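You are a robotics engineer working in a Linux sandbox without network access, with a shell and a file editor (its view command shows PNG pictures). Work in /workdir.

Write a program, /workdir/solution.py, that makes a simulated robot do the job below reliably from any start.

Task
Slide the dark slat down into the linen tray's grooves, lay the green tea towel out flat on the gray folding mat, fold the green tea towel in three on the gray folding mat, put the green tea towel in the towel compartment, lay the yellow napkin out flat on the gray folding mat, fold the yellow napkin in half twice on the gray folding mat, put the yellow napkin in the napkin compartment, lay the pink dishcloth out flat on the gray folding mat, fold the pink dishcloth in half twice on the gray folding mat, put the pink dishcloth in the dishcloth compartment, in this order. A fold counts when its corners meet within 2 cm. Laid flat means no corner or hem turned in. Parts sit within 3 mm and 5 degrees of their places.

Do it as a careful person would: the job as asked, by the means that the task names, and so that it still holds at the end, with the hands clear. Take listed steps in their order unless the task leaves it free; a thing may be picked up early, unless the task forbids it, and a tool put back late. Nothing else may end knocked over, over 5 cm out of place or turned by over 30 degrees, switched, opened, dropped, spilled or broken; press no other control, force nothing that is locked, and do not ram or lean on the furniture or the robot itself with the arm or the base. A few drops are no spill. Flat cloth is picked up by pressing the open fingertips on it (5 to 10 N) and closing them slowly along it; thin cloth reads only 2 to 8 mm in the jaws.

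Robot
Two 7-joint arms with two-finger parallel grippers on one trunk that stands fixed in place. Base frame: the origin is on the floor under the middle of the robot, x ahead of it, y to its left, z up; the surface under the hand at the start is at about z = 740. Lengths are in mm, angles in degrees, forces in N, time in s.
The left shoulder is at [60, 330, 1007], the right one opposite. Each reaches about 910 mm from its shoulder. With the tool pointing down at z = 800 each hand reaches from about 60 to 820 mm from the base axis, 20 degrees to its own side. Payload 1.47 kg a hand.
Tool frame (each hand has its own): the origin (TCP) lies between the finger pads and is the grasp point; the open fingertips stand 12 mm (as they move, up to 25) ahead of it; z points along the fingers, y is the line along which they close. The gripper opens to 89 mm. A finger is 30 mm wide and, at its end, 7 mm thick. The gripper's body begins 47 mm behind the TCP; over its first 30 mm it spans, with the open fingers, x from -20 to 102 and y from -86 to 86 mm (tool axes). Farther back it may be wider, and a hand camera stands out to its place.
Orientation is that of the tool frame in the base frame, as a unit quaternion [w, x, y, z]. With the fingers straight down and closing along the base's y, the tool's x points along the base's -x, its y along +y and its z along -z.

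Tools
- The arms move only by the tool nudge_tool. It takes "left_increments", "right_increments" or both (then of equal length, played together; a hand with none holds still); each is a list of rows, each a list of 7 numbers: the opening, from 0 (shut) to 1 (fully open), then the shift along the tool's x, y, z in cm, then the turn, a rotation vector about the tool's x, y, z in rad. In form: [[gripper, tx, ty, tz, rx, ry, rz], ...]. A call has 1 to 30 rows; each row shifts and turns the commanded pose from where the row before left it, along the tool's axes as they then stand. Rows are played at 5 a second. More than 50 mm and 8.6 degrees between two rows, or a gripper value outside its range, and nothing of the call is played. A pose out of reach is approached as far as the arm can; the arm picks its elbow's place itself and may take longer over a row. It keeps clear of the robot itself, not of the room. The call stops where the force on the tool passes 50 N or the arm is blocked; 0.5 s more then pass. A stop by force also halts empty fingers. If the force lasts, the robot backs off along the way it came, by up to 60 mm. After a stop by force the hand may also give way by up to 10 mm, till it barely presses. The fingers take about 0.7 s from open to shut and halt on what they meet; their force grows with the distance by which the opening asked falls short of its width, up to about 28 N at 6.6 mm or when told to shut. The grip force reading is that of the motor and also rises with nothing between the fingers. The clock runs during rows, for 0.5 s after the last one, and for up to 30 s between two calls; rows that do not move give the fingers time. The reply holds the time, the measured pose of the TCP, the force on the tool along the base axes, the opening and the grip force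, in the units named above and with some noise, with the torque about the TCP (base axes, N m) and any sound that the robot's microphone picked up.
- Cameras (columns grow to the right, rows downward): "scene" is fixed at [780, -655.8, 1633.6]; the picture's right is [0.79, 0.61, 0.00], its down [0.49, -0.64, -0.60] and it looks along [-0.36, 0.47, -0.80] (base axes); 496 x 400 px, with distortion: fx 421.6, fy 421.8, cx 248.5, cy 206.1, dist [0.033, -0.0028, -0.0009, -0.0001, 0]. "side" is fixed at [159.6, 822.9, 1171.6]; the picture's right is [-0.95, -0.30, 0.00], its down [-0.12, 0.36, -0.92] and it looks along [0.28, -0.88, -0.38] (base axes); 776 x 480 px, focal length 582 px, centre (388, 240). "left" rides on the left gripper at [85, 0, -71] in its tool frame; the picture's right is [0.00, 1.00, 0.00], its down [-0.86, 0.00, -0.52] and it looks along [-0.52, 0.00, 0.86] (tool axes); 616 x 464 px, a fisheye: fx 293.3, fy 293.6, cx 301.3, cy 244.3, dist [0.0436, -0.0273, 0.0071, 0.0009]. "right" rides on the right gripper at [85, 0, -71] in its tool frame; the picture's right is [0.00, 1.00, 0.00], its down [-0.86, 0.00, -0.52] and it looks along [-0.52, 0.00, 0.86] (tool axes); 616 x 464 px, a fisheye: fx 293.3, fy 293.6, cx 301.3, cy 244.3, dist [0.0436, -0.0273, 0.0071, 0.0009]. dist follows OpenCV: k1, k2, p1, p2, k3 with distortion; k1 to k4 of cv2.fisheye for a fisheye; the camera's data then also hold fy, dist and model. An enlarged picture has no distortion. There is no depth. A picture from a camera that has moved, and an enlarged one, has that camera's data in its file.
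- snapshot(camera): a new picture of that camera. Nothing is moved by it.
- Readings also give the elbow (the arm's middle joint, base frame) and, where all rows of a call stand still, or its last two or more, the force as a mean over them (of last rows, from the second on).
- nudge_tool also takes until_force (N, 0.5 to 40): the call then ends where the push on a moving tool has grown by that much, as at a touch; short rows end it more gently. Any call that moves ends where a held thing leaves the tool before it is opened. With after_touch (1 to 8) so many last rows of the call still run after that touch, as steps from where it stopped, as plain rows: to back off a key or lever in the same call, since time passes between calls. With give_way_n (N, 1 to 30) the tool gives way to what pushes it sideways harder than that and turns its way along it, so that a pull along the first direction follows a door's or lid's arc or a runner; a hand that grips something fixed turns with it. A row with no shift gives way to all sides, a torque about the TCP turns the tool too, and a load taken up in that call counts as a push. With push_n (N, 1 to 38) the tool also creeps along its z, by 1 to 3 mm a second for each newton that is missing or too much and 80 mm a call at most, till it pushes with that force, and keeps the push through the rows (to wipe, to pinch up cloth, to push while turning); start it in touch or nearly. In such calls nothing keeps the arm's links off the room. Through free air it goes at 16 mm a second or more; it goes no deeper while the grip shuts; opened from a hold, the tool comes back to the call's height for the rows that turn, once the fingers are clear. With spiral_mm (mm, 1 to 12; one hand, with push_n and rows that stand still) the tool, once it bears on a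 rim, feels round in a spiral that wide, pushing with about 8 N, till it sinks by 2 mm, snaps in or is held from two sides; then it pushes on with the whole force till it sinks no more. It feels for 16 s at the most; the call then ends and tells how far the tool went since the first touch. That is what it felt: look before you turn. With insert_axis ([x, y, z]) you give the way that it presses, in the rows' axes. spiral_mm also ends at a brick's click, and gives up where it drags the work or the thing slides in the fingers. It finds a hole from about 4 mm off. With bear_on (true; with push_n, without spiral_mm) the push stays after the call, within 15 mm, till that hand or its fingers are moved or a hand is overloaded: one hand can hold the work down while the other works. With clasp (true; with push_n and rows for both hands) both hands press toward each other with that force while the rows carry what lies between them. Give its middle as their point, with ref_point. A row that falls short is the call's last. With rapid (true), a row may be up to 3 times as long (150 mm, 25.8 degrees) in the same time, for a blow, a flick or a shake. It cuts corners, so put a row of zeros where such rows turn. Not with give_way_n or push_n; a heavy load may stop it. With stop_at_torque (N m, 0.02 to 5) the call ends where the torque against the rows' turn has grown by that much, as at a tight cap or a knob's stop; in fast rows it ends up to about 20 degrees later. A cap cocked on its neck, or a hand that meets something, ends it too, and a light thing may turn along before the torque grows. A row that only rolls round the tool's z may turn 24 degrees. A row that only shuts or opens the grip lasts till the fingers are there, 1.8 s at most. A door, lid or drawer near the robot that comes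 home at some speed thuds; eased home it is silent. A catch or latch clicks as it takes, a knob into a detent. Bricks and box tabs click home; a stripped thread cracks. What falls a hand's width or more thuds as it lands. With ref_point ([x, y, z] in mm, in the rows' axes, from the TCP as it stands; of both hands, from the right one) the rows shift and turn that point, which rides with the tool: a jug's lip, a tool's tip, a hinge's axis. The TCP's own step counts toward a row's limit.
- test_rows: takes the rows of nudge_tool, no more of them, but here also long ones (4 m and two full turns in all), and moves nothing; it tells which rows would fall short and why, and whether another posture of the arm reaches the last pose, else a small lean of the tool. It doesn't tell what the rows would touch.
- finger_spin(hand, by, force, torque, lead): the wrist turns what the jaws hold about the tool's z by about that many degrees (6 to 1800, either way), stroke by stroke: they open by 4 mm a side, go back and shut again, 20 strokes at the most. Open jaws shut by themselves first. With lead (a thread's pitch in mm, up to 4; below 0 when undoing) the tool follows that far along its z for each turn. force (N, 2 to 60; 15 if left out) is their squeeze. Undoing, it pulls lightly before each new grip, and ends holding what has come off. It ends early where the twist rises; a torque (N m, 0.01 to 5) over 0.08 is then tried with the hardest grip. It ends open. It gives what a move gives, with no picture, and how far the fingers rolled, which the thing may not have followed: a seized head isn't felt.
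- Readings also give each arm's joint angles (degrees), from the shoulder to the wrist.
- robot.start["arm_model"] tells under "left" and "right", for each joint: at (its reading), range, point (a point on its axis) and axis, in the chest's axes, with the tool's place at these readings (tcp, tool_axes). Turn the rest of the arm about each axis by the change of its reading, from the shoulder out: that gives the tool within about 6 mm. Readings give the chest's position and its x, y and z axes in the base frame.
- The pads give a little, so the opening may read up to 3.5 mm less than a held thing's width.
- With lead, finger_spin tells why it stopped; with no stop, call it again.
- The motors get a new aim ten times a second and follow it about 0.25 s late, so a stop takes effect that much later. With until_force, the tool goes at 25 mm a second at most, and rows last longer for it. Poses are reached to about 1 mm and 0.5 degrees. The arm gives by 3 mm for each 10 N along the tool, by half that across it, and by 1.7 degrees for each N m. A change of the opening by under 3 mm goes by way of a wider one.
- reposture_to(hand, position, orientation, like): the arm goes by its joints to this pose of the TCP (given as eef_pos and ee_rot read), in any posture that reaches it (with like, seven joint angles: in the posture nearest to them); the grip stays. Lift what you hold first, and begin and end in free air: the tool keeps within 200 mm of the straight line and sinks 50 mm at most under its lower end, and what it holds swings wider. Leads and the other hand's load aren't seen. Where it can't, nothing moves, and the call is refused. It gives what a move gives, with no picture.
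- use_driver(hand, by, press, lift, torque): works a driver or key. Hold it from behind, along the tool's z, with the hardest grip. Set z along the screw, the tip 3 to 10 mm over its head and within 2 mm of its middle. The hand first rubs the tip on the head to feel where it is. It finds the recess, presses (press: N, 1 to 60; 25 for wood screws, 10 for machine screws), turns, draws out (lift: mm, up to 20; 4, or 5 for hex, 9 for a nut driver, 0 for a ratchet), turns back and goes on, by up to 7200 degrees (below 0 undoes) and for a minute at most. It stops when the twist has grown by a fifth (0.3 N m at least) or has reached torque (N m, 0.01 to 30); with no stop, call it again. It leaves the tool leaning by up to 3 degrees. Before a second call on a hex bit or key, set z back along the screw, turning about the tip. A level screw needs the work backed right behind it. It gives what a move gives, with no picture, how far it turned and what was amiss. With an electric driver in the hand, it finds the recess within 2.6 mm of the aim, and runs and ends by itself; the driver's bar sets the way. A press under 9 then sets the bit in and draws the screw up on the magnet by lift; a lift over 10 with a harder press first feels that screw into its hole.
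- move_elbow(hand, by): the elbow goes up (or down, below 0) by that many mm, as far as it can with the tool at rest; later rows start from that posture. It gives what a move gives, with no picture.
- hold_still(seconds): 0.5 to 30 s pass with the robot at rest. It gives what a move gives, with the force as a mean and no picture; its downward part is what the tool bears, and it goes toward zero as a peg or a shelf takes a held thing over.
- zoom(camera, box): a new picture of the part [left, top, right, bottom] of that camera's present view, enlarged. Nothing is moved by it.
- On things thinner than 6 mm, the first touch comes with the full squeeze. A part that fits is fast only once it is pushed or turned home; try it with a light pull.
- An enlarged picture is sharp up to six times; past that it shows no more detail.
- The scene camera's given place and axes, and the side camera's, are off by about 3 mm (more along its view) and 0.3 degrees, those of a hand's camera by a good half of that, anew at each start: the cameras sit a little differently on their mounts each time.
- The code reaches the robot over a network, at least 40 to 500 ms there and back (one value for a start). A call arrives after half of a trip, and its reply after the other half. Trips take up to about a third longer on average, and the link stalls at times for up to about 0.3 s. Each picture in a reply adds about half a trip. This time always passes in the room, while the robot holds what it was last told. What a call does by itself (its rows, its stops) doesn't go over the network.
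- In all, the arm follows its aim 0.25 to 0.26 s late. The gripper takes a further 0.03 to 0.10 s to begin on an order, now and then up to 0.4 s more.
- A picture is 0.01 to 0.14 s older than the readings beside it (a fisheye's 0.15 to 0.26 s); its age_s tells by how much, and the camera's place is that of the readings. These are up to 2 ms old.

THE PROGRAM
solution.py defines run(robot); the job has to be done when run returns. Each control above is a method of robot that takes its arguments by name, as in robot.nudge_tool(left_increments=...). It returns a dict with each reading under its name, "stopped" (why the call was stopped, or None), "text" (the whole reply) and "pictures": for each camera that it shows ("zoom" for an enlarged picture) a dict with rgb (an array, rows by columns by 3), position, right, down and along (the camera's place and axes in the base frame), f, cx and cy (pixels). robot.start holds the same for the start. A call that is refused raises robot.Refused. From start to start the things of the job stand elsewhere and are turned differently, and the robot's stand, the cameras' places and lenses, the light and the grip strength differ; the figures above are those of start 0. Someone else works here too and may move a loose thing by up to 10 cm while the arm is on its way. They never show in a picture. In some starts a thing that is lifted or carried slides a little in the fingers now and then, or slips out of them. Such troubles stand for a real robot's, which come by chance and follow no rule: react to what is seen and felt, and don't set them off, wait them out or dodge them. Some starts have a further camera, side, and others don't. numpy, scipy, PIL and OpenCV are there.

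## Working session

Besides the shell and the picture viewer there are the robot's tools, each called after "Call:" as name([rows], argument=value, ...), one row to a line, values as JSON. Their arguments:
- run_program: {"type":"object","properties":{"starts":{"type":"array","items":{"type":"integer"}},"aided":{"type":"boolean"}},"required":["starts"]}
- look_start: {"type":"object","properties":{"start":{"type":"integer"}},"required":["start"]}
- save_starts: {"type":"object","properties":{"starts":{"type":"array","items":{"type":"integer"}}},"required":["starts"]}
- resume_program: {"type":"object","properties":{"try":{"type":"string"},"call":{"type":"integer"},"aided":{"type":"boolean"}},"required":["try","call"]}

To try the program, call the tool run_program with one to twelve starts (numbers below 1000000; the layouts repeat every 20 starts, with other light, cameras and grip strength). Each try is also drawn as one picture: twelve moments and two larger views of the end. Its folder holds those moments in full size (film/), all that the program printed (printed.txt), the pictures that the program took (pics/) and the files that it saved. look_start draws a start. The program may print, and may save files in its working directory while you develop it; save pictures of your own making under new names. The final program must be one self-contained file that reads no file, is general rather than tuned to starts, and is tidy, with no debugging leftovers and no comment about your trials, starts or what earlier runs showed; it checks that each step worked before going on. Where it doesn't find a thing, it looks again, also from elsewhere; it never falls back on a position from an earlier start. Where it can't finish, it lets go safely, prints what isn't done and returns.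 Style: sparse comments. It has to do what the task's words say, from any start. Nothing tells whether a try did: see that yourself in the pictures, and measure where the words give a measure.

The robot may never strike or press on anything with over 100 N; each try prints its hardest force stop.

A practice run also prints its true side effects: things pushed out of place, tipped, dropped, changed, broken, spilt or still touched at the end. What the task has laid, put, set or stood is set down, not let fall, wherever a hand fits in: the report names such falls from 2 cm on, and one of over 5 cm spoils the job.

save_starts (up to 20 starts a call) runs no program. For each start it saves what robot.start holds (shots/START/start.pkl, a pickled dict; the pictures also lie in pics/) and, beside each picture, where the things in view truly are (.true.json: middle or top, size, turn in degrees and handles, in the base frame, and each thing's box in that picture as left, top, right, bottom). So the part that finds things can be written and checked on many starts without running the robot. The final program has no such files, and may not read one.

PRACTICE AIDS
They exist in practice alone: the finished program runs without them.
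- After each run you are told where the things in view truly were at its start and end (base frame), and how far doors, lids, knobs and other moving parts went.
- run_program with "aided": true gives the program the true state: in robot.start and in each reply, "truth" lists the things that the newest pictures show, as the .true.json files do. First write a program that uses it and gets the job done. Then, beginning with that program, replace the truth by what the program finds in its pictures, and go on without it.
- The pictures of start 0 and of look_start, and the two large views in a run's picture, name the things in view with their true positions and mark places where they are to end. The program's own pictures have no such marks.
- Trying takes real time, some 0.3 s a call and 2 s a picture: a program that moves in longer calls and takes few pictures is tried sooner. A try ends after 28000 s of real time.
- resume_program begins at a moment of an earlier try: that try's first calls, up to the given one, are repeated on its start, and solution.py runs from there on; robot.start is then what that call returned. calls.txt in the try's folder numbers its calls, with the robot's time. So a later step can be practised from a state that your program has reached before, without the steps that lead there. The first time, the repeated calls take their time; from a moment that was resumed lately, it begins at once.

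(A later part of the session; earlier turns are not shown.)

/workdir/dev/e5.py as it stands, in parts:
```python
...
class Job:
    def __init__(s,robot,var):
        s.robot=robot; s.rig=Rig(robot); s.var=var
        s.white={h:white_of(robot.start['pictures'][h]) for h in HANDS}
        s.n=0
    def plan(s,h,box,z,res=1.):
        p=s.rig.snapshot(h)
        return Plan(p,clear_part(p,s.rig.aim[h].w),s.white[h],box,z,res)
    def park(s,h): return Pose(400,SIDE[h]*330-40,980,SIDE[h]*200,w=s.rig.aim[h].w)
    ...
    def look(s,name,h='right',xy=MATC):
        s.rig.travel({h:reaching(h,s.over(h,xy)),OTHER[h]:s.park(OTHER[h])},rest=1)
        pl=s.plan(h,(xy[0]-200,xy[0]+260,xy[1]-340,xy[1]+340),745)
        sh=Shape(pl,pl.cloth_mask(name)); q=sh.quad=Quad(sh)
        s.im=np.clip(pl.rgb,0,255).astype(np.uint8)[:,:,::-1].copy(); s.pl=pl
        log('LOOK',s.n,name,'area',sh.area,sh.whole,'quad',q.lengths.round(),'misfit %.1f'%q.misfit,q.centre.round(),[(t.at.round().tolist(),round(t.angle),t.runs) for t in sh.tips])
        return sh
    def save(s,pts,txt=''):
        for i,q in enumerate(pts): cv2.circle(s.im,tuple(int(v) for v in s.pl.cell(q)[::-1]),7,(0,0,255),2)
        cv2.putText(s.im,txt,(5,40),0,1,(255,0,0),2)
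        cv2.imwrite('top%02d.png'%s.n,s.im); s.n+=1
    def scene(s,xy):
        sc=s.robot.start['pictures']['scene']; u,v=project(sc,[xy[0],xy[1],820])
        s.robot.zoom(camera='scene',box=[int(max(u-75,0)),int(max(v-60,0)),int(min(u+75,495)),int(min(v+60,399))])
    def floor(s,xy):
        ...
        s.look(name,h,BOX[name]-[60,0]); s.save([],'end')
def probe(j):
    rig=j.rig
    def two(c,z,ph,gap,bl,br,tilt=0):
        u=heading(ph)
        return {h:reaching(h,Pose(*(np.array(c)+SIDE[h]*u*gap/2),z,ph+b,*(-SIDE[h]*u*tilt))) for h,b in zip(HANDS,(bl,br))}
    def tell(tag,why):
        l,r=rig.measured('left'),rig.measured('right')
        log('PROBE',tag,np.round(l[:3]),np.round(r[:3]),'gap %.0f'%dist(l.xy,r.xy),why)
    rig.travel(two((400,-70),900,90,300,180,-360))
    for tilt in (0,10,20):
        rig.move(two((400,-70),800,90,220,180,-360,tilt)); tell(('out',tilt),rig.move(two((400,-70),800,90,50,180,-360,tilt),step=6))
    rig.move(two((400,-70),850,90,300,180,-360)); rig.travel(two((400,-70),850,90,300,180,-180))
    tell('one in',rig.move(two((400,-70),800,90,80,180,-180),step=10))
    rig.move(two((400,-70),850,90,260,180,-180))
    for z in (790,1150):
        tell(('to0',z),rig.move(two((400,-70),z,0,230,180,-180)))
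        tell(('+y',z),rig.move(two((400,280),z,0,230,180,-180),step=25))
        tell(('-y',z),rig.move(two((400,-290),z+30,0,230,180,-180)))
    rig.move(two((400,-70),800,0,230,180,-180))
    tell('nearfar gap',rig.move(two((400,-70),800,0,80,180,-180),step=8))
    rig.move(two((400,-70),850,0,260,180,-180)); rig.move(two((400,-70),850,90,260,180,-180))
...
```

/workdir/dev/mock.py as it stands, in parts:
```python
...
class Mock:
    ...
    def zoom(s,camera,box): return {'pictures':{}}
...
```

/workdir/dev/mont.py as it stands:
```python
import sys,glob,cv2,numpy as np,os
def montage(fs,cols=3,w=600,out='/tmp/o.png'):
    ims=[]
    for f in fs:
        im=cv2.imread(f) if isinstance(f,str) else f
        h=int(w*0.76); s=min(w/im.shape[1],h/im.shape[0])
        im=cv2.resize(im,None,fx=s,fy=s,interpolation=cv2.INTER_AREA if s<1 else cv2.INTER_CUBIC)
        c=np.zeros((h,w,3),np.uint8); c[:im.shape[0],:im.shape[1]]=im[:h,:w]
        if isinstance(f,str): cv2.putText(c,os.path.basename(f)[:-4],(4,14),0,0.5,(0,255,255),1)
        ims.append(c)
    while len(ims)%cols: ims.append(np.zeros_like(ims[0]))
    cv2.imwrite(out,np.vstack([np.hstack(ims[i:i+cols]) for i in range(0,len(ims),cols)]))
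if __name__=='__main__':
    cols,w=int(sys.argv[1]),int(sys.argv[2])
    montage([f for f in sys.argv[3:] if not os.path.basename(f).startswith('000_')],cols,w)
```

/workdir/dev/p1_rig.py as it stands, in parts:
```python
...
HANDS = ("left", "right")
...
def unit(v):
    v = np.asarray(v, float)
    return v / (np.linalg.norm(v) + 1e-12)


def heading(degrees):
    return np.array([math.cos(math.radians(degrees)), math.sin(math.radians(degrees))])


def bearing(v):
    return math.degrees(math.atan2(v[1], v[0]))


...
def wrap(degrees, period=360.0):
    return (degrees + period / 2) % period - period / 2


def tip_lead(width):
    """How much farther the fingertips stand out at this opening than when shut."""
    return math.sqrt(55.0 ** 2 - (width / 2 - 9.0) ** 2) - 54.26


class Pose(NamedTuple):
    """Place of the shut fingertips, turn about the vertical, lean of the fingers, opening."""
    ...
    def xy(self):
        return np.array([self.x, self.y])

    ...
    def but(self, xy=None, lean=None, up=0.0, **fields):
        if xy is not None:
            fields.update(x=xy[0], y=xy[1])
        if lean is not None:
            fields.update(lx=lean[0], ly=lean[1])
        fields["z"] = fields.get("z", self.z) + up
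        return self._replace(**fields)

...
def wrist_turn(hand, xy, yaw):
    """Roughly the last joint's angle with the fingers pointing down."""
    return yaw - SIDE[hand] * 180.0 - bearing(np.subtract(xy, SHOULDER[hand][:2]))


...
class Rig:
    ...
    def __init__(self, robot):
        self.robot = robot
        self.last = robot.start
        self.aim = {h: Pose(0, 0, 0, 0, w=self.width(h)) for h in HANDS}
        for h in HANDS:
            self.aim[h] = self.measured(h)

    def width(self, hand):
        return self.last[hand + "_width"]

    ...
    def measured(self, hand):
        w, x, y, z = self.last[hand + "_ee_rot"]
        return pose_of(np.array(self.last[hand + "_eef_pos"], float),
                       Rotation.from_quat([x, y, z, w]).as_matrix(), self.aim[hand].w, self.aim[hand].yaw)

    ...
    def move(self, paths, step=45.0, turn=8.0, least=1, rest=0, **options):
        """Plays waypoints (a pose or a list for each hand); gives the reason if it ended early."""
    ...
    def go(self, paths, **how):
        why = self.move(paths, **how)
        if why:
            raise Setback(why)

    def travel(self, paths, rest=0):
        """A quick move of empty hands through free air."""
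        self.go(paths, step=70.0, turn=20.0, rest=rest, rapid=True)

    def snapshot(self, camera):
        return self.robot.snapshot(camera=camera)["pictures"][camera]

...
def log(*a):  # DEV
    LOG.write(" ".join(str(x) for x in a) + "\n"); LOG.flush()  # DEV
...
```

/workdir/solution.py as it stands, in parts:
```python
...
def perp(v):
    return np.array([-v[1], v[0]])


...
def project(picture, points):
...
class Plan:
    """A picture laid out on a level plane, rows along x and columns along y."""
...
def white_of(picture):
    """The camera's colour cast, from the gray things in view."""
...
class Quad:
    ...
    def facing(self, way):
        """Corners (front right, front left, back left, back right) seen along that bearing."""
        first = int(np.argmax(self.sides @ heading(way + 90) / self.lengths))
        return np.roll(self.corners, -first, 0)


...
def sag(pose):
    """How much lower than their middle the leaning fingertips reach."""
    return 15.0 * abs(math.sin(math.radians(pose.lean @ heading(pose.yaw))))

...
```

View /tmp/o.png

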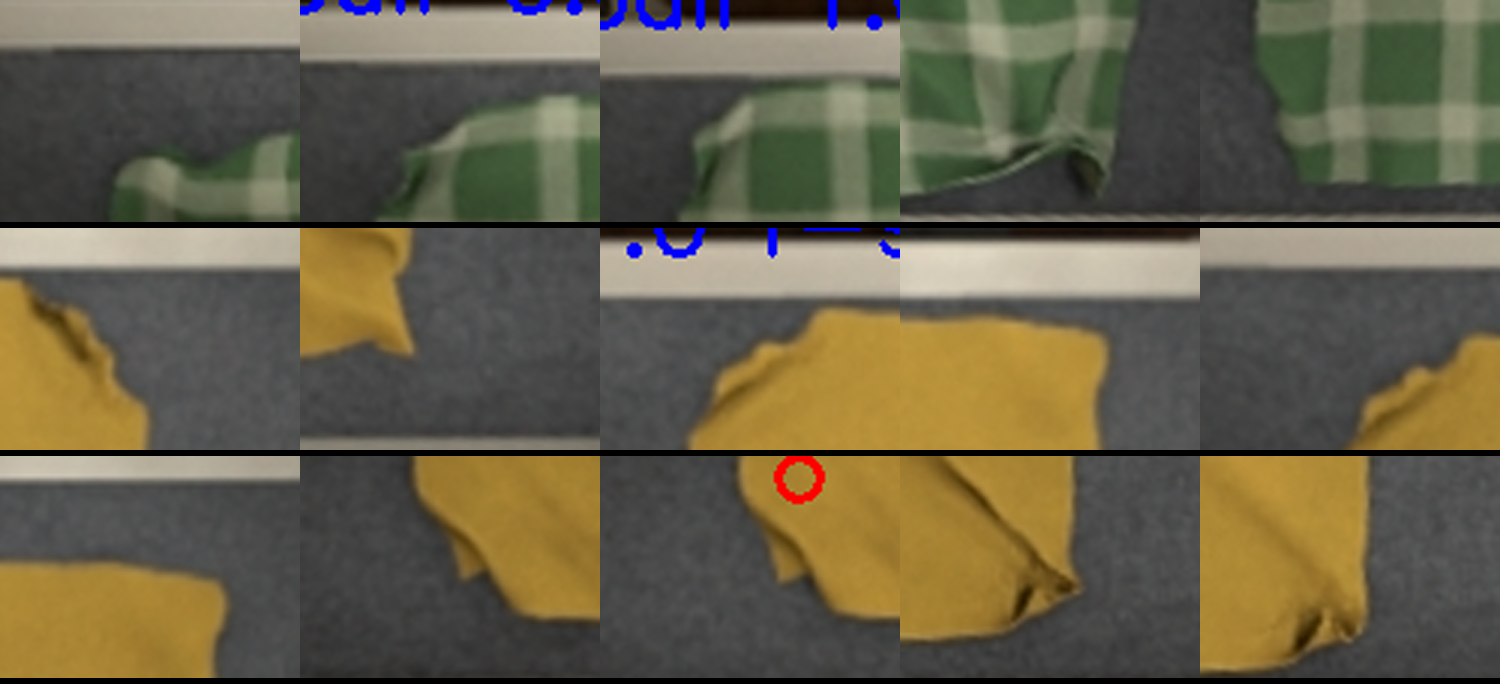

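```bash
cd /workdir; cat > dev/qs.py <<'E'
import sys,re,glob
for f in sorted(glob.glob(f'/workdir/runs/{sys.argv[1]}_start*/log.txt')):
    last={}; out=[]
    for line in open(f):
        m=re.match(r'\s+([\d.]+) n',line)
        if not m: continue
        for h,p,q in re.findall(r'([lr]) (\[[^\]]*\]) err .*? q (\[[^\]]*\])',line):
            q=eval(q); bad=abs(q[2])>100
            if h in last and bad!=last[h][0]: out.append(f'{m[1]} {h} {last[h][1]} {last[h][2][:4]} -> {p} {q[:4]}')
            last[h]=(bad,p,q)
    print(f.split('/')[-2],*out[:3],sep='\n   ')
E
python3 dev/qs.py 006; grep -n -E "snapshot" runs/006_start4/calls.txt | cut -c1-100; head -3 runs/006_start4/calls.txt | cut -c1-200
```

```text
006_start0
006_start1
   64.6 l [357, -17, 843, 277, 0, 0, 30] [-56, -25, 100, 127] -> [357, -17, 743, 277, 0, 0, 30] [-73, -34, 121, 129]
   69.6 l [357, -19, 743, 277, 0, 0, 0] [-73, -34, 122, 129] -> [373, 10, 951, 279, 0, 0, 0] [-38, -22, 74, 120]
006_start10
006_start11
   28.0 r [400, -220, 850, -90, 0, 0, 0] [-93, 35, 113, 145] -> [400, -110, 800, -90, 0, 0, 0] [-65, 23, 90, 144]
   29.4 r [400, -110, 800, -90, 0, 0, 0] [-65, 23, 90, 144] -> [400, -200, 850, -90, 0, 0, 0] [-89, 31, 112, 144]
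   94.4 r [387, -239, 844, -53, -1, 1, 22] [-90, 58, 108, 147] -> [387, -239, 744, -53, -1, 1, 22] [-81, 54, 87, 150]
006_start2
   25.7 r [399, -241, 843, -70, 0, 0, 30] [-87, 52, 107, 145] -> [399, -241, 743, -70, 0, 0, 30] [-76, 49, 85, 147]
   29.9 r [400, -242, 745, -70, 0, 0, 0] [-77, 49, 85, 148] -> [418, -207, 939, -75, 0, 0, 0] [-83, 48, 117, 132]
   49.8 r [331, -70, 1040, -180, 12, 0, 89] [-96, 32, 154, 129] -> [296, 9, 843, 1, 0, 0, 30] [-37, 31, 96, 135]
006_start3
006_start4
   127.2 r [391, -215, 844, -78, 0, 0, 22] [81, -28, -62, 147] -> [391, -215, 743, -78, 0, 0, 22] [120, -11, -105, 152]
   131.6 r [392, -216, 742, -78, 0, 0, 0] [121, -11, -107, 152] -> [411, -196, 951, -79, 0, 0, 0] [79, -30, -50, 132]
006_start5
   78.4 l [394, 30, 844, 267, 0, 0, 22] [-58, -41, 91, 127] -> [394, 30, 743, 267, 0, 0, 22] [-69, -46, 109, 128]
   86.3 l [394, 28, 742, 267, 0, 0, 0] [-69, -46, 110, 128] -> [394, 30, 881, 267, 0, 0, 0] [-55, -40, 86, 124]
   91.1 l [277, 31, 875, 270, 0, 0, 0] [-26, -49, 70, 140] -> [454, 31, 750, 270, -20, 0, 0] [-101, -54, 120, 99]
006_start6
   45.6 l [353, 56, 843, 290, 0, 0, 30] [-30, -13, 72, 139] -> [353, 56, 743, 290, 0, 0, 30] [-76, -20, 122, 142]
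   53.8 l [353, 55, 743, 290, 0, 0, 0] [-75, -21, 122, 141] -> [367, 53, 1079, 281, 0, 0, 0] [-23, -22, 52, 108]
   70.5 l [534, 129, 833, 180, 0, 0, 44] [-32, 29, 60, 115] -> [400, 290, 980, 200, 0, 0, 44] [-113, 42, 134, 134]
006_start7
   22.3 l [400, 290, 980, 200, 0, 0, 45] [-17, -28, 20, 135] -> [352, -25, 843, 287, 0, 0, 30] [-59, -18, 107, 127]
   28.4 l [352, -26, 741, 287, 0, 0, 0] [-76, -31, 126, 128] -> [376, 5, 951, 277, 0, 0, 0] [-31, -12, 73, 119]
   39.3 l [512, -239, 993, 187, 11, -14, 40] [23, 49, 56, 59] -> [400, 290, 980, 200, 0, 0, 40] [-102, 52, 128, 134]
006_start8
   134.0 r [302, -258, 983, 0, 0, 0, 0] [82, -68, -40, 144] -> [302, 18, 750, 0, 0, 0, 0] [168, -29, -115, 136]
   137.8 r [302, 18, 743, 0, 0, 0, 0] [168, -31, -115, 136] -> [302, 42, 834, 0, 0, 0, 44] [155, -34, -93, 129]
006_start9
   21.7 l [400, 290, 980, 200, 0, 0, 45] [-20, -28, 22, 135] -> [320, -97, 846, 284, 3, -10, 22] [-49, -25, 104, 127]
   23.5 r [375, -235, 846, -66, -4, 10, 22] [-90, 65, 107, 147] -> [375, -235, 746, -66, -4, 10, 22] [-85, 64, 86, 150]
   30.9 l [321, -98, 744, 284, 3, -10, 0] [-66, -35, 125, 127] -> [364, -51, 951, 292, 4, -10, 0] [-33, -24, 75, 122]
2:2 3.0 s snapshot
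10:10 21.2 s snapshot
22:22 46.5 s snapshot
38:38 78.0 s snapshot
54:54 105.1 s snapshot
65:65 122.9 s snapshot
1 2.9 s nudge_tool
2 3.0 s snapshot
3 4.8 s nudge_tool
```

```bash
cd /workdir; for s in 2 5 6; do echo == $s; awk '/FLAT/{f=1} f' runs/006_start$s/log.txt | sed -E 's/ err \[[^]]*\]//g; s/ q \[[^]]*\]//g' | grep -v LOOK | cut -c1-170; done | head -90
```

```text
== 2
FLAT 4 118.5
  122.1 n6 l [385, 34, 843, 270, 0, 0, 30] F [-0.3, 0.1, 0.4] w 30.2 | r [384, -186, 843, -270, 0, 0, 30] F [-1.1, -0.2, 0.1] w 29.5 
  124.0 n6 l [385, 34, 743, 270, 0, 0, 30] F [-1.8, 0.9, 6.3] w 30.4 | r [384, -186, 743, -270, 0, 0, 30] F [-1.3, -2.2, 9.9] w 30.4 
  125.4 n4 l [385, 32, 742, 270, 0, 0, 0] F [0.1, 1.2, 5.1] w 0.2 | r [384, -184, 743, -270, 0, 0, 0] F [2.9, -0.7, 6.8] w 2.9 
EMPTY ['left']
  126.4 n2 l [385, 34, 755, 270, 0, 0, 40] F [-0.5, -0.1, 0.6] w 39.9 
  128.1 n5 l [385, 34, 743, 270, 0, 0, 40] F [-0.8, 0.9, 4.2] w 39.9 
  129.5 n4 l [385, 32, 742, 270, 0, 0, 0] F [0.0, 2.0, 8.7] w 4.0 
  130.9 n4 l [385, 34, 875, 270, 0, 0, 0] F [-0.4, 0.8, -0.2] w 2.7 | r [384, -186, 875, -270, 0, 0, 0] F [0.9, 0.4, 0.6] w 2.9 
  132.6 n4 l [280, 40, 865, 270, 0, 0, 0] F [0.2, 0.1, 0.4] w 2.7 | r [280, -180, 865, -270, 0, 0, 0] F [-0.3, -0.4, 0.2] w 2.9 
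  135.0 n9 l [447, 40, 750, 270, 0, 0, 0] F [0.6, 0.1, -0.1] w 2.7 | r [447, -180, 750, -270, 0, 0, 0] F [0.3, -0.9, -0.4] w 2.9 
  137.0 n7 l [477, 40, 839, 270, 0, 0, 24] F [-0.1, -0.6, -0.4] w 24.3 | r [477, -180, 839, -270, 0, 0, 24] F [0.1, -0.4, 0.2] w 24.3 
  139.2 n7 r [331, -70, 1040, -180, 12, 0, 89] F [0.7, 0.0, 0.2] w 88.8 | l [400, 290, 980, 200, 0, 0, 24] F [0.6, -0.3, -0.7] w 24.3 
  141.2 n4 r [398, -73, 844, -179, 0, 0, 36] F [0.0, -0.6, 0.3] w 36.1 
  143.0 n6 r [398, -73, 743, -179, 0, 0, 36] F [-1.3, -0.8, 7.9] w 36.7 
  144.5 n4 r [396, -73, 744, -179, 0, 0, 0] F [0.6, 1.9, 6.9] w 3.1 
  146.1 n5 r [398, -73, 883, -179, 0, 0, 0] F [-0.5, -0.6, -0.1] w 2.3 
  147.9 n4 r [401, 55, 870, -180, 0, 0, 0] F [0.4, -0.9, -0.6] w 2.3 
  150.3 n9 r [401, -117, 750, -180, 0, 0, 0] F [0.1, 0.0, 0.6] w 2.3 
  152.3 n7 r [401, -147, 842, -180, 0, 0, 24] F [0.3, 0.9, 0.8] w 23.7 
  154.0 n5 r [331, -70, 1040, -180, 12, 0, 89] F [-1.1, 0.0, -0.3] w 88.7 | l [400, 290, 980, 200, 0, 0, 24] F [-0.9, -0.4, 0.1] w 24.3 
  156.7 n5 r [400, -370, 980, -200, 0, 0, 89] F [-0.4, -0.3, -0.8] w 88.7 
  158.6 n6 l [388, -106, 845, 191, 0, 0, 44] F [0.5, -0.7, 1.1] w 43.8 
  160.4 n6 l [388, -106, 745, 191, 0, 0, 44] F [-1.8, 1.0, 5.1] w 44.7 
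  161.8 n4 l [387, -106, 745, 191, 0, 0, 0] F [0.1, -0.2, 5.5] w 6.8 
  163.5 n5 l [377, -51, 886, 191, 0, 0, 0] F [0.0, -0.4, 0.0] w 3.0 
  166.5 n11 l [535, 131, 894, 270, 0, 0, 0] F [0.1, -0.8, 0.4] w 3.0 
  169.2 n10 l [674, 131, 755, 270, 0, 0, 0] F [-0.1, 0.1, 2.0] w 3.6 
  170.6 n3 l [674, 131, 746, 270, 0, 0, 0] F [-1.6, 0.0, 7.2] w 4.6 
  173.0 n9 l [698, 131, 837, 270, 0, 0, 44] F [-0.1, 0.2, -1.6] w 44.6 
  175.8 n7 l [522, 131, 1040, 180, 12, 0, 89] F [0.3, 0.9, -0.3] w 88.7 | r [400, -370, 980, -200, 0, 0, 89] F [0.3, -0.5, -0.1] w 88.7 
== 5
FLAT 2 73.5
  76.5 n6 l [394, 30, 844, 267, 0, 0, 22] F [0.6, -0.3, -0.3] w 22.5 | r [383, -173, 844, -273, 0, 0, 22] F [0.0, -0.8, 1.0] w 21.9 
  78.4 n6 l [394, 30, 743, 267, 0, 0, 22] F [-1.8, 1.6, 6.4] w 22.5 | r [383, -173, 743, -273, 0, 0, 22] F [-3.4, -2.2, 9.7] w 22.5 
  80.0 n4 l [394, 28, 742, 267, 0, 0, 0] F [-0.6, 0.6, 6.9] w 3.1 | r [383, -171, 743, -273, 0, 0, 0] F [-0.6, -0.9, 4.1] w 0.0 
EMPTY ['right']
  81.2 n2 r [383, -173, 756, -273, 0, 0, 32] F [-0.3, -0.4, 0.6] w 32.0 
  83.0 n5 r [383, -173, 743, -273, 0, 0, 32] F [-1.2, 0.4, 4.8] w 32.0 
  84.5 n4 r [383, -171, 742, -273, 0, 0, 0] F [-0.9, -0.8, 5.8] w 4.0 
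  86.3 n5 l [394, 30, 881, 267, 0, 0, 0] F [0.2, -0.6, 0.1] w 2.1 | r [383, -173, 881, -273, 0, 0, 0] F [-0.1, -0.8, -0.3] w 2.2 
  88.3 n4 l [277, 31, 875, 270, 0, 0, 0] F [-1.0, 0.4, 0.0] w 2.1 | r [277, -171, 875, -270, 0, 0, 0] F [0.0, 0.5, 0.3] w 2.2 
  91.1 n10 l [454, 31, 750, 270, -20, 0, 0] F [-0.6, -0.1, 0.3] w 2.1 | r [454, -171, 750, -270, -20, 0, 0] F [-0.4, 0.2, 0.0] w 2.2 
  93.3 n7 l [484, 31, 839, 270, -20, 0, 24] F [-0.8, -0.5, -0.8] w 24.3 | r [484, -171, 839, -270, -20, 0, 24] F [0.2, 0.2, -0.8] w 23.7 
  95.7 n8 r [331, -70, 1040, -180, 12, 0, 89] F [0.5, 0.3, 0.4] w 89.1 | l [400, 290, 980, 200, 0, 0, 24] F [1.4, -0.9, -0.6] w 24.3 
  97.8 n4 r [398, -67, 845, -181, 0, 0, 28] F [-0.5, 0.4, 0.9] w 28.1 
  99.8 n6 r [398, -67, 744, -181, 0, 0, 28] F [-1.6, -0.6, 3.8] w 28.1 
  101.4 n4 r [397, -67, 743, -181, 0, 0, 0] F [0.6, 0.3, 5.3] w 2.4 
  103.2 n5 r [398, -67, 880, -181, 0, 0, 0] F [0.1, -1.2, -0.5] w 1.9 
  105.2 n4 r [401, 53, 871, -180, 0, 0, 0] F [-0.1, 1.0, -0.1] w 1.9 
  108.0 n10 r [401, -119, 750, -180, 0, 20, 0] F [-1.0, 0.1, 0.7] w 2.3 
  110.1 n7 r [401, -149, 842, -180, 0, 20, 24] F [-0.9, -0.1, -0.7] w 23.7 
  111.9 n5 r [331, -70, 1040, -180, 12, 0, 89] F [0.1, -0.4, -1.0] w 88.3 | l [400, 290, 980, 200, 0, 0, 24] F [0.4, -0.1, 0.3] w 24.3 
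  114.9 n5 r [400, -370, 980, -200, 0, 0, 89] F [0.5, 1.1, -0.3] w 88.3 
  117.5 n6 l [391, -101, 846, 177, 0, 0, 36] F [0.1, 0.3, 0.2] w 35.8 
  119.5 n6 l [391, -101, 745, 177, 0, 0, 36] F [-0.3, -0.6, 1.5] w 35.8 
  120.9 n3 l [391, -101, 743, 177, 0, 0, 36] F [0.8, 0.2, 4.0] w 35.8 
  122.5 n4 l [390, -101, 743, 177, 0, 0, 0] F [0.5, -0.5, 4.2] w 2.2 
  124.3 n5 l [394, -42, 891, 177, 0, 0, 0] F [0.8, -0.6, 0.8] w 2.2 
  128.1 n13 l [537, 131, 899, 270, 0, 0, 0] F [-0.4, -0.2, -0.4] w 2.2 
  130.8 n10 l [680, 131, 755, 270, 0, 0, 0] F [-0.1, 0.1, 0.4] w 2.2 
  132.6 n3 l [680, 131, 746, 270, 0, 0, 0] F [-0.9, 0.7, 4.2] w 2.2 
  135.2 n9 l [700, 131, 836, 270, 0, 0, 36] F [-0.6, 0.5, -0.3] w 35.7 
  138.1 n7 l [522, 131, 1040, 180, 12, 0, 89] F [-0.7, -0.6, -0.1] w 88.3 | r [400, -370, 980, -200, 0, 0, 89] F [-0.1, -0.8, 0.9] w 88.3 
== 6
FLAT 3 99.7
  103.0 n10 l [516, 10, 843, 180, 0, 0, 30] F [-0.1, -0.7, 0.8] w 29.8 | r [285, 8, 843, 0, 0, 0, 30] F [-0.3, 0.8, 0.6] w 29.5 
  104.8 n6 l [516, 10, 743, 180, 0, 0, 30] F [-0.1, 1.3, 4.6] w 29.8 | r [285, 8, 743, 0, 0, 0, 30] F [-1.3, -0.2, 5.7] w 29.5 
  106.1 n4 l [514, 10, 742, 180, 0, 0, 0] F [-1.0, 0.5, 5.9] w 0.0 | r [286, 8, 742, 0, 0, 0, 0] F [-0.1, 0.2, 7.0] w 2.4 
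EMPTY ['left']
  107.1 n2 l [516, 10, 755, 180, 0, 0, 40] F [0.1, -0.6, 0.3] w 40.1 
  108.7 n5 l [516, 10, 743, 180, 0, 0, 40] F [-1.1, 0.1, 4.2] w 40.1 
  110.0 n4 l [514, 10, 742, 180, 0, 0, 0] F [0.6, 0.1, 6.0] w 2.9 
  112.0 n7 l [517, -137, 873, 180, 0, 0, 0] F [-0.3, 0.5, 0.1] w 2.9 | r [286, -139, 873, 0, 0, 0, 0] F [0.1, -0.4, 0.4] w 2.4 
  114.2 n8 l [516, -249, 751, 180, 15, 1, 0] F [-0.4, 0.7, 0.9] w 3.1 | r [285, -251, 751, 0, 0, 20, 0] F [0.5, -0.2, -0.6] w 2.4 
  116.3 n7 l [516, -279, 844, 180, 18, -4, 24] F [1.2, -0.6, 0.2] w 23.4 | r [285, -281, 840, 0, 0, 20, 24] F [-0.6, 0.7, 0.1] w 23.6 
  119.3 n12 r [331, -70, 1040, -180, 12, 0, 89] F [-0.3, 0.0, -0.4] w 88.9 | l [400, 290, 980, 200, 0, 0, 24] F [-0.1, -0.4, -0.2] w 23.4 
  122.0 n6 r [510, -198, 844, -90, 0, 0, 44] F [0.0, 0.7, -0.1] w 44.7 
  123.8 n6 r [510, -198, 744, -90, 0, 0, 44] F [-1.3, -1.7, 4.3] w 44.8 
  125.6 n4 r [510, -200, 744, -90, 0, 0, 0] F [-1.1, 0.8, 6.4] w 4.4 
  128.5 n8 r [376, -197, 1017, -90, 0, 0, 0] F [0.0, -0.2, -1.1] w 4.4 
  131.8 n13 r [652, -132, 1025, -180, 0, 0, 0] F [-0.5, -0.7, 0.2] w 4.0 
  135.7 n17 r [652, -401, 755, -180, 0, 0, 0] F [0.4, 0.1, 1.5] w 4.0 
  137.0 n3 r [652, -401, 746, -180, 0, 0, 0] F [0.1, -0.3, 7.4] w 4.0 
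  139.5 n9 r [652, -425, 837, -180, 0, 0, 44] F [0.3, -0.4, 0.0] w 44.1 
  141.2 n5 r [522, -314, 1040, -180, 12, 0, 89] F [-1.2, -0.6, 0.2] w 88.8 | l [400, 290, 980, 200, 0, 0, 24] F [0.3, -0.1, 1.0] w 23.4 
```

```bash
cd /workdir; python3 - <<'E'
p1=open('dev/p1_rig.py').read()
old="""        self.aim = {h: Pose(0, 0, 0, 0, w=self.width(h)) for h in HANDS}
        for h in HANDS:
            self.aim[h] = self.measured(h)
"""
new="""        self.aim = {}
        for h in HANDS:
            yaw = self.last[h + "_joint angles"][6] - wrist_turn(h, self.last[h + "_eef_pos"][:2], 0.0)
            self.aim[h] = Pose(0, 0, 0, yaw, w=self.width(h))
            self.aim[h] = self.measured(h)
"""
assert old in p1
open('dev/p1_rig.py','w').write(p1.replace(old,new))
e=open('dev/e5.py').read()
e=e[:e.index('def probe')]
e=e.replace("s.white={h:white_of(robot.start['pictures'][h]) for h in HANDS}","s.white={}; s.sc=s.rig.snapshot('scene')")
e=e.replace("        return Plan(p,clear_part","        if h not in s.white: s.white[h]=white_of(p)\n        return Plan(p,clear_part")
e=e.replace("sc=s.robot.start['pictures']['scene']; u,v=project(sc,[xy[0],xy[1],820])","u,v=project(s.sc,[xy[0],xy[1],z])").replace("def scene(s,xy):","def scene(s,xy,z=820,r=75):")
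e=e.replace("box=[int(max(u-75,0)),int(max(v-60,0)),int(min(u+75,495)),int(min(v+60,399))]","box=[int(max(u-r,0)),int(max(v-r*.8,0)),int(min(u+r,495)),int(min(v+r*.8,399))]")
open('dev/job5.py','w').write(e)
E
cat > dev/e6.py <<'E'
def press(j,h,p,force):
    rig=j.rig
    p=p.but(z=743+tip_lead(p.w)+1.5)
    rig.travel({h:p.but(up=50)})
    rig.go({h:[p.but(up=12),p.but(up=-1)]},step=[45,8],rest=2)
    return rig.aim[h].but(up=0.3*(rig.force(h)[2]-force))
def layers(j):
    rig=j.rig; sh=j.look('pink'); j.save([]); c=sh.quad.facing(90)
    ends=[((c[0]+c[1])/2,90),((c[2]+c[3])/2,-90)]
    side=(c[1]+c[2])/2+[17,0]
    tests=[(0,44,28,0,7,3),(1,44,16,3,7,3),(0,44,16,0,7,3),(1,60,24,3,7,3),(2,60,0,0,12,8),(2,44,0,0,4,8),(2,80,0,0,8,8)]
    for e,w,m,lean,force,n in tests:
        at,way=ends[e] if e<2 else (side,90); f=heading(way)
        p=press(j,'right',Pose(*(at-f*m),0,-180,*(-f*lean),w),force)
        rig.go({'right':[p]+[p.but(xy=p.xy+heading(p.yaw)*1.5*(k%2),w=w*(1-k/n),up=tip_lead(w*(1-k/n))-tip_lead(w)) for k in range(1,n+1)]},rest=1)
        q=rig.aim['right']; w1=rig.width('right')
        rig.move({'right':q.but(up=50,xy=q.xy-f*(22 if e<2 else 0))},rest=1)
        log('TEST',e,w,m,lean,force,n,'width',w1,rig.width('right'))
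        j.scene(q.xy,770,42); rig.snapshot('right')
        rig.go({'right':q.but(up=0.5)})
        rig.go({'right':[q.but(xy=q.xy+heading(p.yaw)*1.5*(k%2),w=w*k/4,up=0.5+tip_lead(w*k/4)) for k in range(1,5)]+[q.but(w=w,up=3,xy=q.xy+heading(p.yaw)*2),q.but(w=w,up=50)]})
        j.scene(q.xy,750,42)
    j.look('pink'); j.save([])
def closeup(j,at):
    j.rig.travel({'right':Pose(at[0]-20,at[1],790,-180,0,0,89)},rest=1)
    p=j.rig.snapshot('right'); u,v=project(p,[*at,745])
    j.robot.zoom(camera='right',box=[int(u-90),int(v-68),int(u+90),int(v+68)])
def knots(j):
    rig=j.rig; sh=j.look('yellow'); j.save([]); c=sh.quad.facing(0)
    k=c[3]; out=unit(k-sh.quad.centre)
    closeup(j,c[2]-unit(c[2]-sh.quad.centre)*20); closeup(j,k-out*25)
    for force,m in ((6,48),(14,48),(14,36)):
        yaw=-180+wrap(bearing(out)+90+180,180)
        p=press(j,'right',Pose(*(k-out*m),0,yaw,w=0),force); w=56
        rig.go({'right':[p]+[p.but(xy=p.xy+out*w/2*i/7,w=w*(i-1)/7,up=tip_lead(w*i/7)) for i in range(1,8)]+[p.but(xy=p.xy+out*(w/2+1.5),w=w,up=-0.7),p.but(xy=p.xy+out*w/2,w=w,up=40)]})
        closeup(j,k-out*25)
    j.look('yellow'); j.save([])
def run(robot):
    j=Job(robot,{})
    (layers if robot.start['time_s']>90 else knots)(j)
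E
cat dev/p[0-9]_*.py dev/job5.py dev/e6.py > solution.py; grep -n -E " 9[3-7]\.[0-9] s" runs/006_start5/calls.txt; sed -n 36,38p runs/006_start4/calls.txt
```

```text
48:48 93.3 s nudge_tool
49:49 95.7 s nudge_tool
50:50 96.0 s snapshot
51:51 97.8 s nudge_tool
36 75.7 s nudge_tool
37 77.8 s nudge_tool
38 78.0 s snapshot
```

Call:
resume_program(try="006_start5", call=49)

```text
start 5: the program crashed; ended at 154 s after 46 calls; force stops 2, the hardest at 50 N; side effects: supper cloth is still touched; picture: runs/007_start5/film.png
truly, at the start (base frame, mm): dark slat middle [477.0, -496.0, 773.0], turned -18.0 degrees; green tea towel middle [374.0, -418.0, 758.0]; gray folding mat top [401.0, -70.0, 743.0], turned -90.0 degrees; towel compartment top [652.0, -314.0, 746.0], turned -90.0 degrees; yellow napkin middle [387.0, 293.0, 759.0]; napkin compartment top [652.0, -53.0, 746.0], turned -90.0 degrees; pink dishcloth middle [540.0, 346.0, 756.0]; dishcloth compartment top [652.0, 131.0, 746.0], turned -90.0 degrees; linen tray middle [652.0, -130.0, 761.0], turned -90.0 degrees; slat stand middle [477.0, -496.0, 751.0], turned -18.0 degrees
truly, at the end (base frame, mm): dark slat middle [477.0, -496.0, 773.0], turned -18.0 degrees; green tea towel middle [376.0, -419.0, 757.0]; gray folding mat top [401.0, -70.0, 743.0], turned -90.0 degrees; towel compartment top [652.0, -314.0, 746.0], turned -90.0 degrees; yellow napkin middle [387.0, 293.0, 759.0]; napkin compartment top [652.0, -53.0, 746.0], turned -90.0 degrees; pink dishcloth middle [371.0, -127.0, 751.0]; dishcloth compartment top [652.0, 131.0, 746.0], turned -90.0 degrees; linen tray middle [652.0, -130.0, 761.0], turned -90.0 degrees; slat stand middle [477.0, -496.0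, 751.0], turned -18.0 degrees
Traceback (most recent call last):
  File "solution.py", line 714, in run
    (layers if robot.start['time_s']>90 else knots)(j)
    ~~~~~~~~~~~~~~~~~~~~~~~~~~~~~~~~~~~~~~~~~~~~~~~^^^
  File "solution.py", line 694, in layers
    rig.go({'right':q.but(up=0.5)})
    ~~~~~~^^^^^^^^^^^^^^^^^^^^^^^^^
  File "solution.py", line 196, in go
    raise Setback(why)
<run_path>.Setback: stopped in row 2 (right hand): the force on the tool passed its limit at 50 N (the readings are from after the stop); the commanded pose is now the measured one
```

Call:
resume_program(try="006_start4", call=37)

```text
start 4: the program ran to its end; ended at 115 s after 29 calls; force stops 2, the hardest at 56 N; side effects: none; picture: runs/008_start4/film.png
truly, at the start (base frame, mm): dark slat middle [481.0, -468.0, 773.0], turned -5.0 degrees; green tea towel middle [374.0, -418.0, 758.0]; gray folding mat top [401.0, -70.0, 743.0], turned -90.0 degrees; towel compartment top [652.0, -314.0, 746.0], turned -90.0 degrees; yellow napkin middle [387.0, 293.0, 759.0]; napkin compartment top [652.0, -53.0, 746.0], turned -90.0 degrees; pink dishcloth middle [540.0, 346.0, 756.0]; dishcloth compartment top [652.0, 131.0, 746.0], turned -90.0 degrees; linen tray middle [652.0, -130.0, 761.0], turned -90.0 degrees; slat stand middle [481.0, -468.0, 751.0], turned -5.0 degrees
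truly, at the end (base frame, mm): dark slat middle [481.0, -468.0, 773.0], turned -5.0 degrees; green tea towel middle [374.0, -418.0, 758.0]; gray folding mat top [401.0, -70.0, 743.0], turned -90.0 degrees; towel compartment top [667.0, -320.0, 746.0], turned -94.0 degrees; yellow napkin middle [494.0, 109.0, 753.0]; napkin compartment top [686.0, -60.0, 746.0], turned -94.0 degrees; pink dishcloth middle [541.0, 347.0, 756.0]; dishcloth compartment top [700.0, 124.0, 746.0], turned -94.0 degrees
```

```bash
ls -la --time-style=full-iso /workdir/runs | tail -4
```

```text
drwxr-xr-x  4 agent agent 4096 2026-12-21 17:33:29.856463634 +0000 006_start8
drwxr-xr-x  4 agent agent 4096 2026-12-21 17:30:49.056458092 +0000 006_start9
drwxr-xr-x  4 agent agent 4096 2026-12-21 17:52:06.164502107 +0000 007_start5
drwxr-xr-x  4 agent agent 4096 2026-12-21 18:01:39.376521862 +0000 008_start4
```

```bash
cd /workdir; grep -E "TEST|STOP|LOOK" runs/007_start5/log.txt | cut -c1-260; ls runs/007_start5/pics | grep -c zoom; python3 dev/mont.py 6 310 runs/007_start5/top00.png $(ls runs/007_start5/pics/*zoom.png) runs/008_start4/top00.png  $(ls runs/008_start4/pics/*zoom.png) runs/008_start4/top01.png; grep -E "STOP|LOOK" runs/008_start4/log.txt | cut -c1-200
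```

```text
LOOK 0 pink area 25687.0 True quad [116. 273. 141. 198.] misfit 27.9 [ 383. -121.] [([372.0, -258.0], 121, (25, 180)), ([398.0, -266.0], 91, (260, 30)), ([467.0, -16.0], 88, (130, 260)), ([339.0, 2.0], 94, (115, 130)), ([318.0, -100.0], 138, (175, 110))]
TEST 0 44 28 0 7 3 width 7.9 7.9
TEST 1 44 16 3 7 3 width 1.7 1.7
TEST 0 44 16 0 7 3 width 9.6 9.5
TEST 1 60 24 3 7 3 width 6.6 2.2
TEST 2 60 0 0 12 8 width 3.5 3.2
  153.8 n2 r [345, -95, 742, -180, 0, 0, 0] err [-4.4, 3.8, 5.5, -0.3] F [0.3, -0.3, 2.7] w 3.2 q [-29, 12, 65, 149, -24, 27, 57] STOP stopped in row 2 (right hand): the force on the tool passed its limit at 50 N (the readings are from after the stop); the com
18
LOOK 0 yellow area 22587.0 True quad [182. 110. 278. 177.] misfit 80.6 [474.  97.] [([450.0, 83.0], 145, (30, 95)), ([483.0, 21.0], 87, (70, 30)), ([585.0, 58.0], 129, (75, 35)), ([611.0, 121.0], 84, 
LOOK 1 yellow area 22362.0 True quad [183. 110. 275. 175.] misfit 80.8 [474.  95.] [([450.0, 82.0], 143, (25, 95)), ([482.0, 19.0], 86, (75, 30)), ([582.0, 56.0], 132, (75, 35)), ([609.0, 118.0], 85, 
```

View /tmp/o.png

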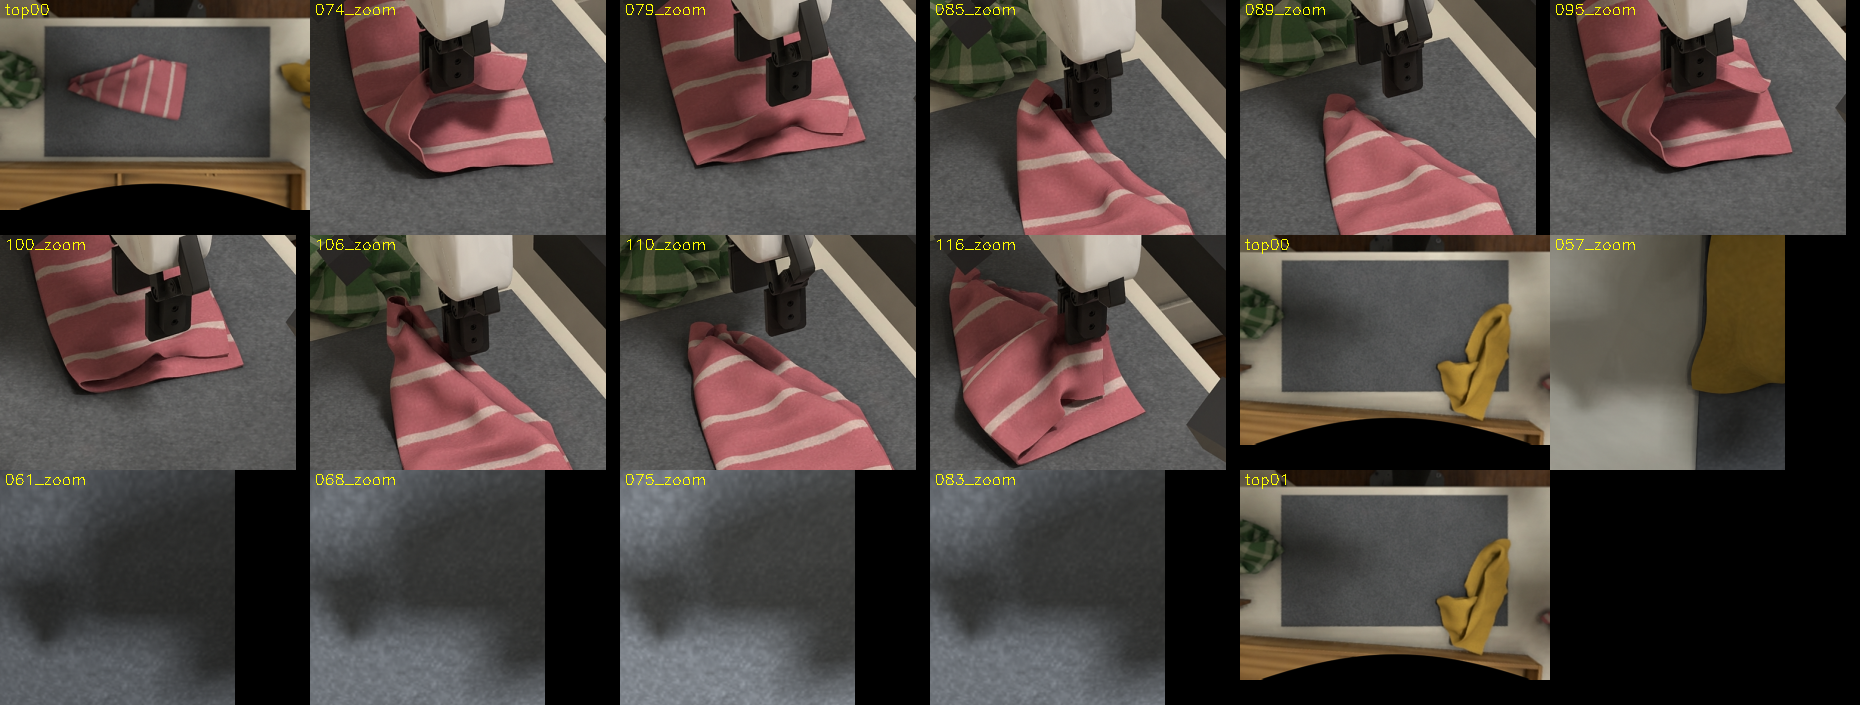

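```bash
cd /workdir; cat > dev/e6.py <<'E'
def press(j,h,p,force):
    rig=j.rig
    p=p.but(z=743+tip_lead(p.w)+1.5+sag(p))
    rig.travel({h:p.but(up=50)})
    rig.go({h:[p.but(up=10),p.but(up=-1.5)]},step=[45,5],rest=2)
    log('PRESS',rig.force(h),rig.last[h+'_moment'])
    return rig.aim[h].but(up=0.3*(rig.force(h)[2]-force))
def run(robot):
    j=Job(robot,{}); rig=j.rig
    for w,lean,force,n in [(44,0,8,5),(44,2.5,8,5),(44,5,8,5),(60,2.5,10,6)]:
        sh=j.look('pink'); j.save([])
        a,b=sorted(sorted([t for t in sh.tips if t.angle<115],key=lambda t:-t.at[1])[:2],key=lambda t:t.at[0])
        f=perp(unit(b.at-a.at)); mid=(a.at+b.at)/2
        near=sh.line[np.abs((sh.line-mid)@perp(f))<16]; at=mid+f*((near-mid)@f).max()
        p=press(j,'right',Pose(*(at-f*(w/2-6)),0,-180+wrap(bearing(b.at-a.at),180),*(-f*lean),w),force)
        rig.snapshot('right')
        rig.go({'right':[p]+[p.but(xy=p.xy-f*w/2*k/n,w=w*(1-(k-1)/n),up=tip_lead(w*(1-k/n))-tip_lead(w)) for k in range(1,n+1)]+[p.but(xy=p.xy-f*(w/2+1.2),w=0,up=-tip_lead(w))]},rest=2)
        q=rig.aim['right']; w1=rig.width('right')
        rig.snapshot('right')
        rig.move({'right':q.but(up=50,xy=q.xy-f*10)},rest=1)
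        log('TEST',w,lean,force,n,'width',w1,rig.width('right'))
        j.scene(q.xy,770,42)
        rig.go({'right':[q.but(up=8),q.but(up=1)]},step=[45,4])
        q=q.but(up=1,lean=(0,0))
        rig.go({'right':[q.but(xy=q.xy+f*w/2*k/5,w=w*(k-1)/5,up=tip_lead(w*k/5)) for k in range(1,6)]+[q.but(w=w,xy=q.xy+f*(w/2+2)),q.but(w=w,up=50,xy=q.xy+f*(w/2+2))]})
        j.scene(q.xy,750,42)
E
cat dev/p[0-9]_*.py dev/job5.py dev/e6.py > solution.py
```

```text
(no output)
```

Call:
resume_program(try="006_start5", call=49)

```text
start 5: the program ran to its end; ended at 162 s after 49 calls; force stops 0; side effects: none; picture: runs/009_start5/film.png
truly, at the start (base frame, mm): dark slat middle [477.0, -496.0, 773.0], turned -18.0 degrees; green tea towel middle [374.0, -418.0, 758.0]; gray folding mat top [401.0, -70.0, 743.0], turned -90.0 degrees; towel compartment top [652.0, -314.0, 746.0], turned -90.0 degrees; yellow napkin middle [387.0, 293.0, 759.0]; napkin compartment top [652.0, -53.0, 746.0], turned -90.0 degrees; pink dishcloth middle [540.0, 346.0, 756.0]; dishcloth compartment top [652.0, 131.0, 746.0], turned -90.0 degrees; linen tray middle [652.0, -130.0, 761.0], turned -90.0 degrees; slat stand middle [477.0, -496.0, 751.0], turned -18.0 degrees
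truly, at the end (base frame, mm): dark slat middle [477.0, -496.0, 773.0], turned -18.0 degrees; green tea towel middle [376.0, -419.0, 757.0]; gray folding mat top [401.0, -70.0, 743.0], turned -90.0 degrees; towel compartment top [652.0, -314.0, 746.0], turned -90.0 degrees; yellow napkin middle [387.0, 293.0, 759.0]; napkin compartment top [652.0, -53.0, 746.0], turned -90.0 degrees; pink dishcloth middle [387.0, -127.0, 751.0]; dishcloth compartment top [652.0, 131.0, 746.0], turned -90.0 degrees; linen tray middle [652.0, -130.0, 761.0], turned -90.0 degrees
```

```bash
cd /workdir; R=runs/009_start5; grep -E "TEST|STOP|PRESS" $R/log.txt | cut -c1-200; python3 dev/mont.py 5 370 $(ls $R/pics/*{zoom,right}.png | sort | tail -20)
```

```text
PRESS [-0.17 -0.38  4.44] [-0.1, 0.05, -0.03]
TEST 44 0 8 5 width 2.7 2.7
PRESS [-0.75 -0.52  2.94] [-0.02, 0.02, 0.03]
TEST 44 2.5 8 5 width 3.9 3.8
PRESS [ 0.18 -0.36  4.23] [0.06, -0.07, 0.0]
TEST 44 5 8 5 width 6.5 3.8
PRESS [-1.19 -0.3   3.51] [0.05, -0.04, 0.03]
TEST 60 2.5 10 6 width 3.6 3.6
```

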